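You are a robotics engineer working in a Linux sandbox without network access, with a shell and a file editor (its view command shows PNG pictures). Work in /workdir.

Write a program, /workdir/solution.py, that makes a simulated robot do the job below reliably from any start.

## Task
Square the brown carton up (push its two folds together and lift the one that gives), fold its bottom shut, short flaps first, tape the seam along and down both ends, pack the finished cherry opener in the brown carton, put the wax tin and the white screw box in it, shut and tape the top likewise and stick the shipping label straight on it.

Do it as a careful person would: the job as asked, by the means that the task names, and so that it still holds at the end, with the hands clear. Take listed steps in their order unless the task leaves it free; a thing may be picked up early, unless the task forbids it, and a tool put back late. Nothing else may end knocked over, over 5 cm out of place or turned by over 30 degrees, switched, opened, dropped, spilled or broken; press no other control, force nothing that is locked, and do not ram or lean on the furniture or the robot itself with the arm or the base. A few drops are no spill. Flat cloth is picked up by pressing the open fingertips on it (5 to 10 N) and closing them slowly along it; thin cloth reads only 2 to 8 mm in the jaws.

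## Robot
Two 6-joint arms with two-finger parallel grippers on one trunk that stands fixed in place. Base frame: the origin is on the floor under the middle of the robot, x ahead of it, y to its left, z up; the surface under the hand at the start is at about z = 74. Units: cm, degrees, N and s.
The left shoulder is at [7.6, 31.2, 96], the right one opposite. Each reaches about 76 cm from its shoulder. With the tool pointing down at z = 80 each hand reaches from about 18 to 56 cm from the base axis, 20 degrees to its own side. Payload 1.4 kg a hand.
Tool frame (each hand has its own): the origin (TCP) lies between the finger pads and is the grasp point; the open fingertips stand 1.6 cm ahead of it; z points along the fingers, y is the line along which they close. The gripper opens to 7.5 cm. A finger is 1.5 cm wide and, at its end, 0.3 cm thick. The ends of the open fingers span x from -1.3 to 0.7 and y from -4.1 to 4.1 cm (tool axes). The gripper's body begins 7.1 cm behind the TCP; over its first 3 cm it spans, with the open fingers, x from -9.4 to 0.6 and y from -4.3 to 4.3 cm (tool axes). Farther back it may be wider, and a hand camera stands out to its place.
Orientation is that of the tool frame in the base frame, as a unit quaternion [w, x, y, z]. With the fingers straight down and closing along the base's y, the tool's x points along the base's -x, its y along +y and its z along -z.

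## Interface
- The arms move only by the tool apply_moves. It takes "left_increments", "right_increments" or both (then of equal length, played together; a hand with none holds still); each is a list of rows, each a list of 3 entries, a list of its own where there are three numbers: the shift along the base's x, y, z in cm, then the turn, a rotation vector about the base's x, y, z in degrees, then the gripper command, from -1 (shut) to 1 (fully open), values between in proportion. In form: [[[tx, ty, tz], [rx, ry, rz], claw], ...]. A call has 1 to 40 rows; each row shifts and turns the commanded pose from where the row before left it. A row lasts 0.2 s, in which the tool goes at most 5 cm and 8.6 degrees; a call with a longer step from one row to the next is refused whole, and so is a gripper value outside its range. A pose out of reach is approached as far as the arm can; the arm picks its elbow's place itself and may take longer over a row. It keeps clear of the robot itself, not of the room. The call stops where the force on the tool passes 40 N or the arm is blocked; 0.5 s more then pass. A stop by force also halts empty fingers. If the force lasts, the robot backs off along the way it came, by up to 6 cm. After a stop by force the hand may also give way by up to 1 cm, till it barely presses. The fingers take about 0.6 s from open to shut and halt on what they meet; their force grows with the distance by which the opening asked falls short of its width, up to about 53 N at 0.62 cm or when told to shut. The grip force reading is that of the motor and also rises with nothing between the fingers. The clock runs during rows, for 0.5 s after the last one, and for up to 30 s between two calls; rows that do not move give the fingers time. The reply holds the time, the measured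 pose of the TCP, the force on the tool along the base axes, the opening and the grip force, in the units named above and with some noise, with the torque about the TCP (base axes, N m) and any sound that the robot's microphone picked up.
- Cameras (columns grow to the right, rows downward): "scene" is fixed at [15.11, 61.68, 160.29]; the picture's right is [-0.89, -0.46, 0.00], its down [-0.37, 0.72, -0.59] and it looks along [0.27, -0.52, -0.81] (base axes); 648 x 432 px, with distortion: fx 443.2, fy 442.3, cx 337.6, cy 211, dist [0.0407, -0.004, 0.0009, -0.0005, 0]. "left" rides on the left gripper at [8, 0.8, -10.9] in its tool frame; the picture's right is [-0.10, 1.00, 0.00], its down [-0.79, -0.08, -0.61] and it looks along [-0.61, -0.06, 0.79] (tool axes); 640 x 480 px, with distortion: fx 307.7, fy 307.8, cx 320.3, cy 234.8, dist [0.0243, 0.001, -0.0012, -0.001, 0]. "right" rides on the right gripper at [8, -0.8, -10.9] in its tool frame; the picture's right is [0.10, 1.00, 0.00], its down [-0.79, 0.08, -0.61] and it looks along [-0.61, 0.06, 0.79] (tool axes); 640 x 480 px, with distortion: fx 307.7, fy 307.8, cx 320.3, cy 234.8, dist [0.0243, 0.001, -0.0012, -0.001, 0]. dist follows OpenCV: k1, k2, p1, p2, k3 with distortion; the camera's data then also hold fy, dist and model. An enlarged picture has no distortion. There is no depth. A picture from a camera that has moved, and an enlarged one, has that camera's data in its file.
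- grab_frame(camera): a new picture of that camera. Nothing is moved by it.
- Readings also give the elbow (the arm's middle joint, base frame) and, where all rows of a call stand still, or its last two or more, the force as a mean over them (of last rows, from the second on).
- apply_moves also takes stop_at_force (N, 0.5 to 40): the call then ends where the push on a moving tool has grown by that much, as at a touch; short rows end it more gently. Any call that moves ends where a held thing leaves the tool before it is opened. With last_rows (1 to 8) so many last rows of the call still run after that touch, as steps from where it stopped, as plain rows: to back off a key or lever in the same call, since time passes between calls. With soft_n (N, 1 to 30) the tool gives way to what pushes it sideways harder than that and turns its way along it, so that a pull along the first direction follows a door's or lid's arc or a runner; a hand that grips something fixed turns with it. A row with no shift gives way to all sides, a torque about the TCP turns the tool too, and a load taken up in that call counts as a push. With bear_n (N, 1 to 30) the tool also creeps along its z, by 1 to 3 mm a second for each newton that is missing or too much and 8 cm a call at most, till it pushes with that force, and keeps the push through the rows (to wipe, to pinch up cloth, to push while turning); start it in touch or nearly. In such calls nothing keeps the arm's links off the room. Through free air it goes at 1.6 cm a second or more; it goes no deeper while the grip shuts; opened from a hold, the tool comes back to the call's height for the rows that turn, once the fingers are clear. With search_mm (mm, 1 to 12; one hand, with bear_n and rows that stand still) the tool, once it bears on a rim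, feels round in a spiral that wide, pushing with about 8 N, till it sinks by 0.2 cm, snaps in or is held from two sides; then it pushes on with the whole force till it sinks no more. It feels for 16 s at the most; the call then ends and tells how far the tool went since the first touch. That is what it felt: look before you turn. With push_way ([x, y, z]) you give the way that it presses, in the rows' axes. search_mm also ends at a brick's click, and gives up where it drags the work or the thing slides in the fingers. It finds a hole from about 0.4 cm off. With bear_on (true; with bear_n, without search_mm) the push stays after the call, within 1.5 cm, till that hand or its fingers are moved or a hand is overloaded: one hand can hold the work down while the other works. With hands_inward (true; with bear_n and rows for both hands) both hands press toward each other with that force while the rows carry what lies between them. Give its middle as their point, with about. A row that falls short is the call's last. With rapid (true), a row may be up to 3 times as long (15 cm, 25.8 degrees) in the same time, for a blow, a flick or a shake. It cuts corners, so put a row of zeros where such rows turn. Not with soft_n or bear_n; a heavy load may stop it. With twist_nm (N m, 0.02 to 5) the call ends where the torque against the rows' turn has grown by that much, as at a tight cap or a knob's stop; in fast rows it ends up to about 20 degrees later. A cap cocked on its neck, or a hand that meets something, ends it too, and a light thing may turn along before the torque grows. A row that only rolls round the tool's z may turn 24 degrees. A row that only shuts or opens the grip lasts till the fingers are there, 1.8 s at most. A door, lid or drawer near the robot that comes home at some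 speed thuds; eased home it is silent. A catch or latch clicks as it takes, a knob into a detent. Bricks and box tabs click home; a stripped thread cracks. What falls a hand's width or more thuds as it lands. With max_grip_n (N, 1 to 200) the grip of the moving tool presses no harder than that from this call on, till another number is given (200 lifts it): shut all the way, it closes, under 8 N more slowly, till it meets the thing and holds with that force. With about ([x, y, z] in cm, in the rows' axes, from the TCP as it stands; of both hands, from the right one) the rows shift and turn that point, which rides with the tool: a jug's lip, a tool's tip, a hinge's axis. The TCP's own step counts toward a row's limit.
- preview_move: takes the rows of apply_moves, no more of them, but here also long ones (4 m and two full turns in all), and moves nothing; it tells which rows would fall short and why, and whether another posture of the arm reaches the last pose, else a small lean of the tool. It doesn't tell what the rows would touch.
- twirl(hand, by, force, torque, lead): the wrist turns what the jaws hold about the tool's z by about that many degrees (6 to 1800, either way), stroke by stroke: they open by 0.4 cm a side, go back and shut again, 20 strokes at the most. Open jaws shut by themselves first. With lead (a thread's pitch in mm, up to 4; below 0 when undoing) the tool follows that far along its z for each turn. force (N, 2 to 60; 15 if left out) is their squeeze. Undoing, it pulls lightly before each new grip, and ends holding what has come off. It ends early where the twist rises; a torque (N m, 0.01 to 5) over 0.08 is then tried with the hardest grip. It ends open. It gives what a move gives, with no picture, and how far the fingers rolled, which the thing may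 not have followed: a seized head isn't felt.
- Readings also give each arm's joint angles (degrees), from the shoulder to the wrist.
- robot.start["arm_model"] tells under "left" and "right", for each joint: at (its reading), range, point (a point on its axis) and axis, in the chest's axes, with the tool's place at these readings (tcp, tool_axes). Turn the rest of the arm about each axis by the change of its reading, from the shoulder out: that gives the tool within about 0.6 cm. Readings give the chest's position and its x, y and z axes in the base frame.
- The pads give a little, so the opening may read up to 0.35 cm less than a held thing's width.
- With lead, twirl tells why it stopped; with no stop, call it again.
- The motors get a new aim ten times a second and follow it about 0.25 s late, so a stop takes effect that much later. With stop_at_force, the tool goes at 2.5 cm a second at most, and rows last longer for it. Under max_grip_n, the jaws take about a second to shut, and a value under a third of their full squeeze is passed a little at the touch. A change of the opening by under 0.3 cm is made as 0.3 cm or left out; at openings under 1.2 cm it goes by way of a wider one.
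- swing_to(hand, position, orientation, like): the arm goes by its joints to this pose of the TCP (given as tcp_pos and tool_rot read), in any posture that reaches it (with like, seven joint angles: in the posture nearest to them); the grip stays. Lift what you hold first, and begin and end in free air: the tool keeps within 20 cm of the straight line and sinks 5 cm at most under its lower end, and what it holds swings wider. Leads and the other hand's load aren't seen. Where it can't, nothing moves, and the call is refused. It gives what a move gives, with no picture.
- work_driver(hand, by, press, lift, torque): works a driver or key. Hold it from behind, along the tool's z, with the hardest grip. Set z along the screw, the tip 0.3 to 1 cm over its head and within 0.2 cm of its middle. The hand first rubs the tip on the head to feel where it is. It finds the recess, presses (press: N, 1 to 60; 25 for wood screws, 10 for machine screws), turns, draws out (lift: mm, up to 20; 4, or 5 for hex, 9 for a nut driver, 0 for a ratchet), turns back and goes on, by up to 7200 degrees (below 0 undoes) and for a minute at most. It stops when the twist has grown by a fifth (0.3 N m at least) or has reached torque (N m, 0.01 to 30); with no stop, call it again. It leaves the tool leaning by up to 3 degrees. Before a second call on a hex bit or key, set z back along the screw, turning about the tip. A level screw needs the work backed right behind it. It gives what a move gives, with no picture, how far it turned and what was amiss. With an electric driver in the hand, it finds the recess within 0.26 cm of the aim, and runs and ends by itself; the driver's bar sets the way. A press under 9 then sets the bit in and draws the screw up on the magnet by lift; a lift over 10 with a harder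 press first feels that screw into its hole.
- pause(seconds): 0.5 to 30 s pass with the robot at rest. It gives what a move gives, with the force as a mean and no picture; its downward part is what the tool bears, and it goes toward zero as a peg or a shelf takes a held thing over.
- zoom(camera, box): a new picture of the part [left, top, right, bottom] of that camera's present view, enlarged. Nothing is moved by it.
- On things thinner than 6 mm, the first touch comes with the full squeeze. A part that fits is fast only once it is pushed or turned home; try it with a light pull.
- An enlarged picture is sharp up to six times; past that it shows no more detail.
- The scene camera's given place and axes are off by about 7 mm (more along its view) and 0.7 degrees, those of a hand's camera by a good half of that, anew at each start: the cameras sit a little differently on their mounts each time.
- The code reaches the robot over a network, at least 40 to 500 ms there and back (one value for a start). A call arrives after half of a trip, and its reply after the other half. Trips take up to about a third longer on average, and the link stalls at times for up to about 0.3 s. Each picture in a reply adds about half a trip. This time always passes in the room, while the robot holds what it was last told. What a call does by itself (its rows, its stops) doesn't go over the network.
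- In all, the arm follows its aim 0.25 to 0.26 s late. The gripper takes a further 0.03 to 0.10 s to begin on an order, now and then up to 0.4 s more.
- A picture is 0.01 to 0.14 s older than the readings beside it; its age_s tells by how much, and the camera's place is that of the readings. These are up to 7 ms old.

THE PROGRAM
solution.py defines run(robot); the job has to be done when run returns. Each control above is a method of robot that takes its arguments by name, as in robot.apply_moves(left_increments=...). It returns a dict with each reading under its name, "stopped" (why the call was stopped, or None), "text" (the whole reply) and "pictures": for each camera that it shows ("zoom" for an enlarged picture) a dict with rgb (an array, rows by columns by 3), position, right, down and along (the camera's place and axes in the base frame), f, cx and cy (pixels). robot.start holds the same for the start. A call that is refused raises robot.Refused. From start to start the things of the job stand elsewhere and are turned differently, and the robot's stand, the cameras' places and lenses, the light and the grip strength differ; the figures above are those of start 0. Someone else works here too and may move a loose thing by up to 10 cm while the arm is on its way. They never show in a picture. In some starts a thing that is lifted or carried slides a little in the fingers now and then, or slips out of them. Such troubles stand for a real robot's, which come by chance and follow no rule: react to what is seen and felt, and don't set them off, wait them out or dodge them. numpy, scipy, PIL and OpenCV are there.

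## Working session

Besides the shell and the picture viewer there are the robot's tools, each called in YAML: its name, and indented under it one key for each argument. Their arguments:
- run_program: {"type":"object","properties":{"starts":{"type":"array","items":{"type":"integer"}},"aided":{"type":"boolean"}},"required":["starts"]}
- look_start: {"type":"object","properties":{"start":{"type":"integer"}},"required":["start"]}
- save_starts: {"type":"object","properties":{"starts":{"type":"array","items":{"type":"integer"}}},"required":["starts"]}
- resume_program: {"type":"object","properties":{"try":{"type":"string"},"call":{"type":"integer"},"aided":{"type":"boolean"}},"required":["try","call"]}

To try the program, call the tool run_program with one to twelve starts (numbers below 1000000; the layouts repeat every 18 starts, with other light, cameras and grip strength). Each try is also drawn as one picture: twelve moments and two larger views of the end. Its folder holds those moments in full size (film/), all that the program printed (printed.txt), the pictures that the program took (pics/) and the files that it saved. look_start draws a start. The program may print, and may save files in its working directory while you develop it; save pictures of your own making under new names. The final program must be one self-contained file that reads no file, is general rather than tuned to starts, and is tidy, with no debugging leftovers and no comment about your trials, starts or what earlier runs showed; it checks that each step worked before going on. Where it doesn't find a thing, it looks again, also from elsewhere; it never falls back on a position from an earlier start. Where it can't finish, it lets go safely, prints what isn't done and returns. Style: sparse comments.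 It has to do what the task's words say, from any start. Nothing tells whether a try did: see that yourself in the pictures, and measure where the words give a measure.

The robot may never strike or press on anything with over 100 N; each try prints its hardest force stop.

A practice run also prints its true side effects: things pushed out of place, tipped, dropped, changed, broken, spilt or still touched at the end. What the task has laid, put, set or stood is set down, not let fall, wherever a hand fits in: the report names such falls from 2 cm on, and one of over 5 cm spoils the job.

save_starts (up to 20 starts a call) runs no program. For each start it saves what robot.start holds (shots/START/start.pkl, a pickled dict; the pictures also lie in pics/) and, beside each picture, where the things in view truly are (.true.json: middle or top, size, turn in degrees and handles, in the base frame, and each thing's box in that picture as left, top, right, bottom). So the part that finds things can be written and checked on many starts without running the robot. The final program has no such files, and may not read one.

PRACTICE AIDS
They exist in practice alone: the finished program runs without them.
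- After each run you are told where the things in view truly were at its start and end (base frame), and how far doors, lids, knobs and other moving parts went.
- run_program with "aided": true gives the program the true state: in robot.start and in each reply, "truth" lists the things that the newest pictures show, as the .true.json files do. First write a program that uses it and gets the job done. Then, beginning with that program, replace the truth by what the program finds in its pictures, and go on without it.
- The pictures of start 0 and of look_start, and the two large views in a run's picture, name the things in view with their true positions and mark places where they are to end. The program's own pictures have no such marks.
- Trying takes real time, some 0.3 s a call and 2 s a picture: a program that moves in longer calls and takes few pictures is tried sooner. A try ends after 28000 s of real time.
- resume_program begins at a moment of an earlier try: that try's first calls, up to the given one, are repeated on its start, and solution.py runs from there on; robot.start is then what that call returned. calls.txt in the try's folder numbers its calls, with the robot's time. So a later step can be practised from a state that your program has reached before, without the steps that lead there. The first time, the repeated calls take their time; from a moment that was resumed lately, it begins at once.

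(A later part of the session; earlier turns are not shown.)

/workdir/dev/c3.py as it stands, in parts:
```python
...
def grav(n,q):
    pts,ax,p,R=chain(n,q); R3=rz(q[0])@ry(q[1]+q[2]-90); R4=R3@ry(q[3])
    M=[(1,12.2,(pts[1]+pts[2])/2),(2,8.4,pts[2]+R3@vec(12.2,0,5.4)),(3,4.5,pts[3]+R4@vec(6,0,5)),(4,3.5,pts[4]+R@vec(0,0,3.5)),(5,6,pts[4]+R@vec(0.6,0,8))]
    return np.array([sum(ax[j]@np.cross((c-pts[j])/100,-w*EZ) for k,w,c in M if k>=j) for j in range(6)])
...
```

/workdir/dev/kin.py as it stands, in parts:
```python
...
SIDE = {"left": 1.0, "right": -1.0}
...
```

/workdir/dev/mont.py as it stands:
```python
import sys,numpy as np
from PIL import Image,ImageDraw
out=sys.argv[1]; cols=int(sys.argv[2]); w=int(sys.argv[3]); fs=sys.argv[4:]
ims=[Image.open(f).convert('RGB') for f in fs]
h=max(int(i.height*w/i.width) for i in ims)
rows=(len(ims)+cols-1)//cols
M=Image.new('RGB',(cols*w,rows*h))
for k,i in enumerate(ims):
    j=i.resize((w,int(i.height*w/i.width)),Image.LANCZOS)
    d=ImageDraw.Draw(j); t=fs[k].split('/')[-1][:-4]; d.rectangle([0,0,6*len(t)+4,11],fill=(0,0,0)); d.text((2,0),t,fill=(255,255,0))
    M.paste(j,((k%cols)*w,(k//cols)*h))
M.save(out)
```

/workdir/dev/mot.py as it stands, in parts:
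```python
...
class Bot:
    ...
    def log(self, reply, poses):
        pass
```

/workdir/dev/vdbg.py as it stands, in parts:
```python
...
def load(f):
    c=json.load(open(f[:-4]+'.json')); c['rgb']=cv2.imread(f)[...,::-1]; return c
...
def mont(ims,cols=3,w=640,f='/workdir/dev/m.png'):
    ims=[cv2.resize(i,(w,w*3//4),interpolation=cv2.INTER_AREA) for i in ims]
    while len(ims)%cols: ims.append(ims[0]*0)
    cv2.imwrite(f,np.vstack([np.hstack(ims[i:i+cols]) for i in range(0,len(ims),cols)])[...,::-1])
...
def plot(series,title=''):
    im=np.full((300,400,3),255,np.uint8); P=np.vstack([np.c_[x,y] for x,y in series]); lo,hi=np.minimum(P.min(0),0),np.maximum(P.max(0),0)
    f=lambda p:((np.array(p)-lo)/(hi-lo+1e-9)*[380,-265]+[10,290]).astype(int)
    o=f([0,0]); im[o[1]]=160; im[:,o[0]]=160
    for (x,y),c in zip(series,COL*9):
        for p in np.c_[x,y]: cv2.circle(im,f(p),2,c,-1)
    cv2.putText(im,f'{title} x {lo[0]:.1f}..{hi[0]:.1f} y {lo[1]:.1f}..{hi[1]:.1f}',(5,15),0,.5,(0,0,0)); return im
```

View /workdir/dev/m.png

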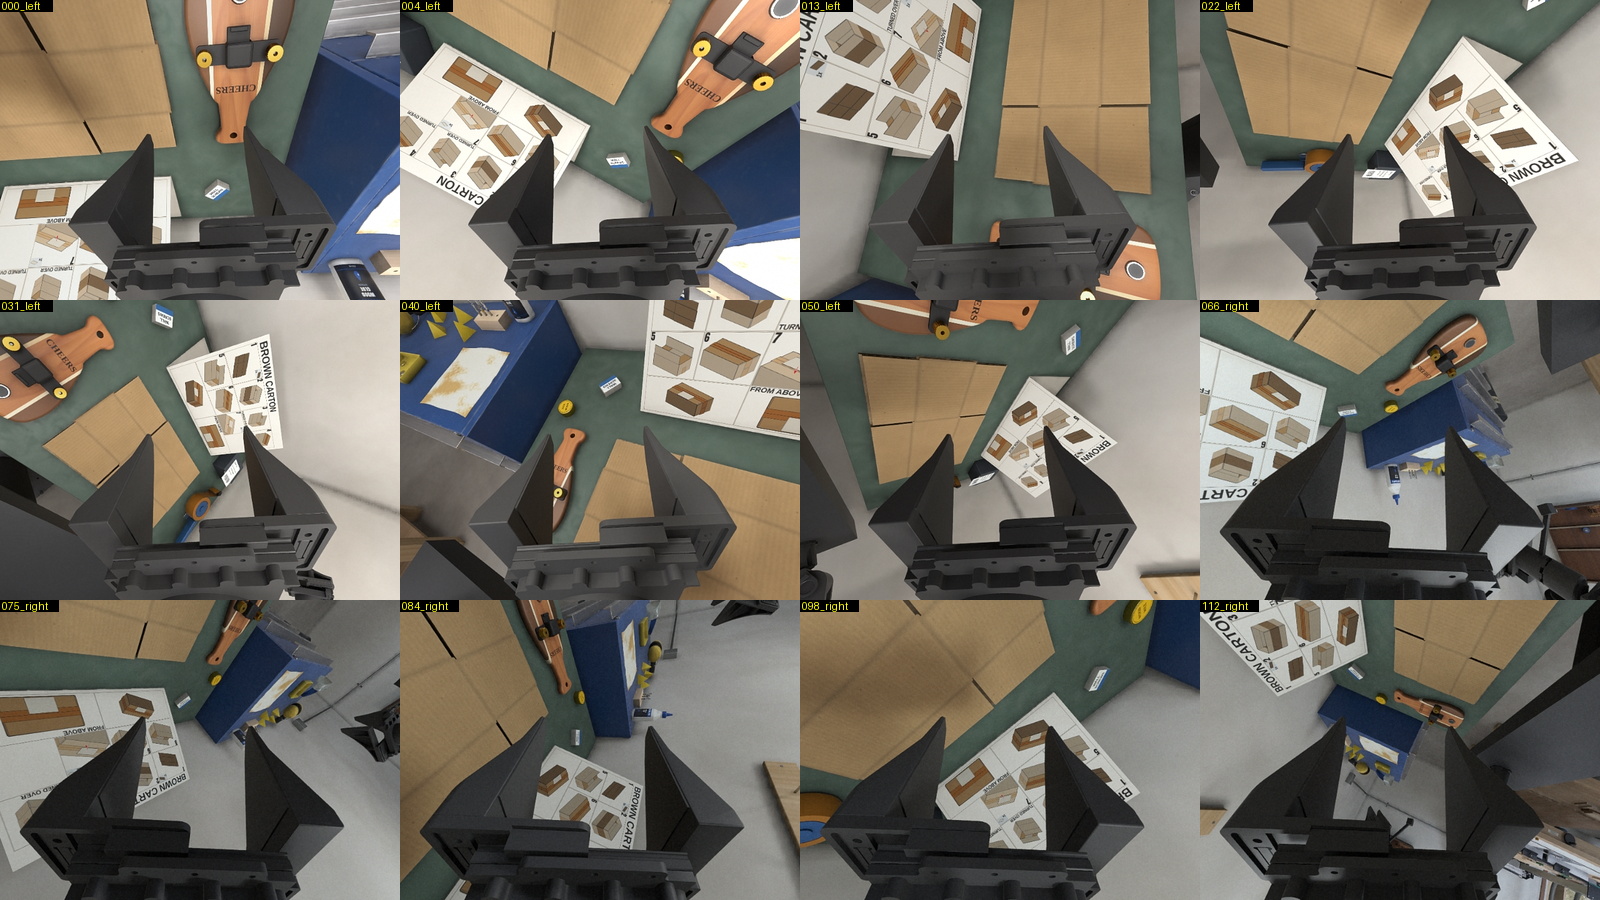

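```bash
cd /workdir/dev; cat > f1.py <<'E'
from vdbg import *
from c3 import grav
ims=[]
for n in SIDE:
  D=[[d for d in pickle.load(open(f'../runs/047_start{s}/cal.pkl','rb')) if d['n']==n] for s in (17,35,53)]
  for j in range(6):
    ims.append(plot([([np.clip(d['qc'][j]-d['q0'][j],-15,15) for d in E],[d['qc'][j]-d['q'][j] for d in E]) for E in D],f'{n} {j+1}'))
    s=''
    for E in D:
      E=[d for d in E if abs(d['qc'][j]-d['q0'][j])>4]
      A=np.array([[1,np.sign(d['qc'][j]-d['q0'][j]),grav(n,d['q'])[j]] for d in E]); y=np.array([d['qc'][j]-d['q'][j] for d in E])
      c=np.linalg.lstsq(A,y,rcond=1e-6)[0]; s+=f'{c} {np.std(y-A@c):.2f}   '
    print(n,j+1,s)
mont(ims,6,300)
E
./py f1.py 2>&1 | tail -14; sed -n 1,12p c3.py; python3 - <<'E'
import pickle
L=pickle.load(open('/workdir/runs/046_start9/log.pkl','rb'));print(L[-1][2]['text']); print(L[-1][2].keys())
E
grep -n -i "left the\|slip\|leaves" ../runs/032*/printed.txt | head; tail -5 ../runs/032*/printed.txt | cut -c1-400
```

```text
left 1 [-0.09  0.19  0.  ] 0.14   [-0.12  0.18  0.  ] 0.16   [-0.2   0.06  0.  ] 0.12   
left 2 [-0.59  0.04  0.11] 0.18   [-0.36  0.25  0.07] 0.18   [-0.52  0.17  0.11] 0.19   
left 3 [ 0.05  0.12 -0.02] 0.29   [-1.67  0.22  0.36] 0.41   [ 0.1   0.3  -0.05] 0.25   
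left 4 [ 0.34 -0.01 -0.35] 0.26   [-0.22  0.33  0.17] 0.45   [0.06 0.18 0.13] 0.22   
left 5 [-0.02  0.2   0.09] 0.17   [0.02 0.28 0.18] 0.16   [0.05 0.29 0.2 ] 0.12   
left 6 [-0.12  0.27 -1.48] 0.19   [-0.12  0.22 -2.94] 0.20   [-0.13  0.19  8.81] 0.17   
right 1 [-0.07  0.11  0.  ] 0.10   [-0.04  0.16  0.  ] 0.16   [-0.04  0.16  0.  ] 0.12   
right 2 [ 0.04  0.26 -0.  ] 0.24   [ 0.13  0.3  -0.02] 0.26   [-0.11  0.22  0.03] 0.18   
right 3 [-1.54  0.17  0.27] 0.33   [-0.3   0.2   0.04] 0.37   [-1.69  0.36  0.27] 0.33   
right 4 [ 0.47  0.31 -0.5 ] 0.23   [ 0.22  0.19 -0.22] 0.34   [ 0.36  0.38 -0.23] 0.32   
right 5 [0.13 0.24 0.46] 0.21   [0.08 0.31 0.28] 0.13   [0.1  0.28 0.34] 0.23   
right 6 [-0.02  0.25 -3.5 ] 0.23   [0.02 0.19 2.32] 0.25   [-0.07  0.25  2.5 ] 0.25   
from vdbg import *
def grav(n,q):
    pts,ax,p,R=chain(n,q); R3=rz(q[0])@ry(q[1]+q[2]-90); R4=R3@ry(q[3])
    M=[(1,12.2,(pts[1]+pts[2])/2),(2,8.4,pts[2]+R3@vec(12.2,0,5.4)),(3,4.5,pts[3]+R4@vec(6,0,5)),(4,3.5,pts[4]+R@vec(0,0,3.5)),(5,6,pts[4]+R@vec(0.6,0,8))]
    return np.array([sum(ax[j]@np.cross((c-pts[j])/100,-w*EZ) for k,w,c in M if k>=j) for j in range(6)])
S=[]
for run in ('047_start17','047_start35','047_start53'):
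    D=pickle.load(open(f'/tmp/{run}.pkl','rb'))
    for n in SIDE:
        E=[d for d in D if d['n']==n]
        dq=np.array([solve_arm(n,d['p']+d['x'][3:],turn(d['x'][:3])@d['R'])[0]-d['q'] for d in E]); T=np.array([grav(n,d['q']) for d in E]); T[:,0]=[d['q'][0]-d['q0'][0] for d in E]
        S.append((T,dq,np.array([d['q'] for d in E]),E))
t: 639.9
left_tcp_pos: [39.65, 25.73, 134.13]
left_tool_rot: [0.706, 0.077, 0.703, 0.045]
left_force: [0.5, -0.4, -2.3]
left_torque: [-0.23, -0.04, 0.05]
left_opening: 2.18
left_grip_force: 58.2
left_joint angles: [14.1, -21.4, 0.0, 80.0, 31.4, 101.5, -9.9]
left_elbow: [-1.4, 31.91, 120.61]
right_tcp_pos: [36.72, -18.12, 100.57]
right_tool_rot: [0.23, -0.653, 0.685, 0.224]
right_force: [0.9, 0.5, -0.2]
right_torque: [-0.03, -0.06, -0.06]
right_opening: 7.5
right_grip_force: 0.0
right_joint angles: [9.7, 5.8, 0.0, 94.6, 70.7, 53.4, -74.6]
right_elbow: [10.6, -29.19, 122.3]
right joints allow a turn about the tool's z of: [200.0, -40.0]
chest position: [0.0, 0.0, 95.99]
chest axes: [[1.0, 0.0, -0.0001], [0.0, 1.0, 0.0], [0.0001, 0.0, 1.0]]
stops so far: 2, the hardest at 40 N
dict_keys(['stopped', 'text', 't', 'left_tcp_pos', 'left_tool_rot', 'left_force', 'left_torque', 'left_opening', 'left_grip_force', 'left_joint angles', 'left_elbow', 'right_tcp_pos', 'right_tool_rot', 'right_force', 'right_torque', 'right_opening', 'right_grip_force', 'right_joint angles', 'right_elbow', "right joints allow a turn about the tool's z of", 'chest position', 'chest axes', 'stops so far', 'truth'])
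28:#132 t253 L[37.8 16.2 92. ] e[0. 0. 0.] r0.0 F[1. -0. 1.] o7.5 R[39.4 -25.7 123. ] e[0. 0. 0.] r0.0 F[0. 1. 2.] o0.0 stopped in row 10 (right hand): the held thing left the tool; the commanded pose is now the measured one {'heard': 'thud', 'stopped in row 10 (right hand)': 'the held thing left the tool; the commanded pose is now the measured one'}
55:stopped in row 10 (right hand): the held thing left the tool; the commanded pose is now the measured one
chest axes: [[1.0, 0.0, 0.0], [0.0, 1.0, 0.0], [0.0, 0.0, 1.0]]
heard: thud
stops so far: 4, the hardest at 40 N
stopped in row 10 (right hand): the held thing left the tool; the commanded pose is now the measured one
                                                                                                                                                                                                                                                                                                                                                                                                                
```

View /workdir/dev/m.png

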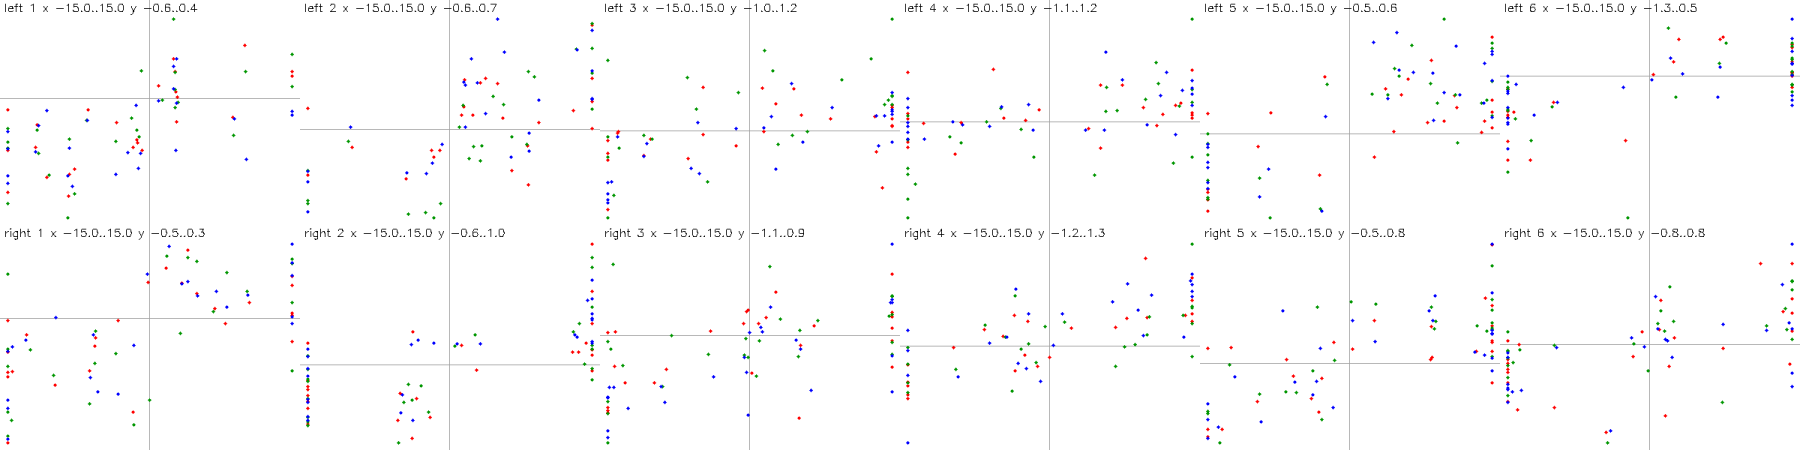

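```bash
cd /workdir; sed -n 1,28p runs/032*/printed.txt | cut -c1-170; cat dev/exp13.py | head -20; python3 dev/mont.py dev/m.png 3 600 $(ls runs/032*/s*.png | tail -2) $(ls runs/045*/s*.png | sed -n '2p;3p;4p;5p')
```

```text
#121 t229 L[38. 16.3 91.8] e[0.1 0.1 0. ] r0.6 F[1. 1. -0.] o7.5 R[39. -23.2 106.9] e[-0.1 0.2 -3.7] r7.7 F[1. 0. -2.] o2.18  
      roller [ 38.4 -16.5  88.7] tilt -9.9 axis [-1.0, -0.0, -0.0] M [-0.01, 0.06, -0.01]
      felt [-3.8 -1.9  7.2] 
#122 t231 L[37.9 16.3 91.8] e[0.4 0.8 -0.4] r2.2 F[0. 5. -1.] o7.5 R[39.1 -22.3 106.6] e[0.1 -2.2 -5.2] r14.1 F[-1. -5. -3.] o2.18  
      roller [ 38.5 -15.7  88.4] tilt -9.7 axis [-1.0, 0.0, 0.0] M [-0.82, 0.03, 0.14]
      felt [-3.7  2.3  7. ] 
#123 t234 L[37.6 15.7 92.6] e[1.2 1.8 -0.8] r5.2 F[-3. 11. 1.] o7.5 R[39.1 -21.4 107. ] e[1.6 -5.5 -7.9] r27.8 F[2. -13. -5.] o2.32  
      roller [ 38.6 -14.2  89.1] tilt -11.6 axis [-1.0, -0.03, -0.01] M [-2.17, -0.23, 0.14]
      felt [-4.3  9.5  7.2] 
    -> 125 a C[29.8, -0.9, 88.8] y-88.0 t90 lw=88 lb=92 rb=97 fb=0 bb=0 lt=1 ft=-0 
      [[38.4, -23.6, 101.0], 131.0, 86, [85.1, 117.0], [[39.1, -22.6, 110.5]]] []
#126 t237 L[37.8 16.1 92.2] e[0. 0. 0.] r0.0 F[0. 1. -0.] o7.5 R[38.4 -22.7 104.5] e[0. 0. 0.] r0.0 F[-0. -1. -3.] o2.17 stopped in row 5 (right hand): the arm was blocke
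      roller [ 34.9 -17.7  86.2] tilt -4.7 axis [-0.99, 0.02, 0.16] M [0.0, -0.02, -0.06]
      felt [0. 0. 0.] 
#127 t243 L[38.5 16.6 91.9] e[0. 0. 0.] r0.0 F[0. 1. 1.] o7.5 R[40.2 -22.5 108.3] e[0. 0. 0.] r0.0 F[-0. 0. -3.] o2.18 stopped in row 21 (right hand): the arm was blocked
      roller [ 38.5 -17.3  89.8] tilt -5.4 axis [-1.0, 0.06, 0.07] M [0.03, 0.01, -0.07]
      felt [0. 0. 0.] 
    -> 128 a C[30.7, -0.3, 88.4] y-88.0 t90 lw=88 lb=92 rb=96 fb=0 bb=0 lt=1 ft=-0 
      [[39.1, -23.4, 102.8], 136.0, 83, [86.7, 118.9], [[40.3, -22.7, 112.2]]] []
#129 t247 L[37.8 16.2 92. ] e[-0.2 -0.1 0.2] r0.9 F[0. -0. -0.] o7.5 R[40. -22.3 115.7] e[1. 1.6 0.1] r4.8 F[-1. -1. -2.] o2.18  
      roller [ 41.5 -13.5  98.5] tilt -16.8 axis [-0.99, -0.04, -0.14] M [-0.05, 0.09, -0.02]
      felt [-11.3  -7.6   6.2] 
#130 t249 L[37.8 16.2 92. ] e[-0.2 -0.1 0.2] r0.9 F[0. 0. -1.] o7.5 R[39.9 -19.8 121.6] e[1.1 1.9 0.5] r6.5 F[-1. -2. -3.] o2.18  
      roller [ 41.4 -13.9 103.3] tilt -7.8 axis [-0.99, -0.07, -0.14] M [0.08, 0.03, 0.05]
      felt [-5.6 -5.6  3.3] 
    -> 131 a C[30.3, -1.0, 88.4] y-87.0 t90 lw=88 lb=92 rb=96 fb=0 bb=0 lt=1 ft=0 bt=1 
      [[39.9, -21.4, 115.4], 52.0, 95, [99.4, 131.4], [[39.1, -20.6, 124.8]]] []
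#132 t253 L[37.8 16.2 92. ] e[0. 0. 0.] r0.0 F[1. -0. 1.] o7.5 R[39.4 -25.7 123. ] e[0. 0. 0.] r0.0 F[0. 1. 2.] o0.0 stopped in row 10 (right hand): the held thing left t
def run(robot):
    b=boot(robot); C,Y=cpose(b,(37.25,0.6,-6))
    def at(C,Y,z,fz=0,v=4,c=0.5): return push('left',C+Y@vec(0,v,z),Y@lean('left',90,38,1),(0,0,-fz),c)
    b.move(left=[at(C,Y,6,0),at(C,Y,6,0,-3),at(C,Y,3.3,3,-3)],step=1)
    b.move(left=[at(vec(42,1,94.6),rz(8),3.3,3,-3)],step=0.5,spin=2)
    b.move(left=[at(vec(41.5,1,94.6),rz(8),6,0,-3)],step=1)
    C,Y=cpose(b,(40.5,0,0))
    b.move(left=[at(C,Y,6,0),at(C,Y,3,5),at(C,Y,0.3,16)],step=1)
    C,Y=cpose(b,(40.5,0,0))
    b.move(right=[hold(C+Y@vec(0,-19,-5),0,Y=Y)]); roller(b)
    shot(b,'a','scene',C,35);gun(b)
    def go(v,z,t,F,step=0.7):
        b.move(right=[hold(C+Y@vec(0,v,z),t,Y@vec(*F),Y)],step=step); P=roller(b)
        print('      felt',felt(b.R,P),'rel',Y.T@(P-C))
    go(-16.6,-5,0,(0,0,0))
    go(-15.6,-5,0,(0,6,0))
    shot(b,'a','scene',C+vec(0,-15,0),15);gun(b)
    go(-15.6,-3,0,(0,6,0))
    go(-15.8,-1,0,(0,4,0))
    shot(b,'a','scene',C+vec(0,-15,0),15);gun(b)
```

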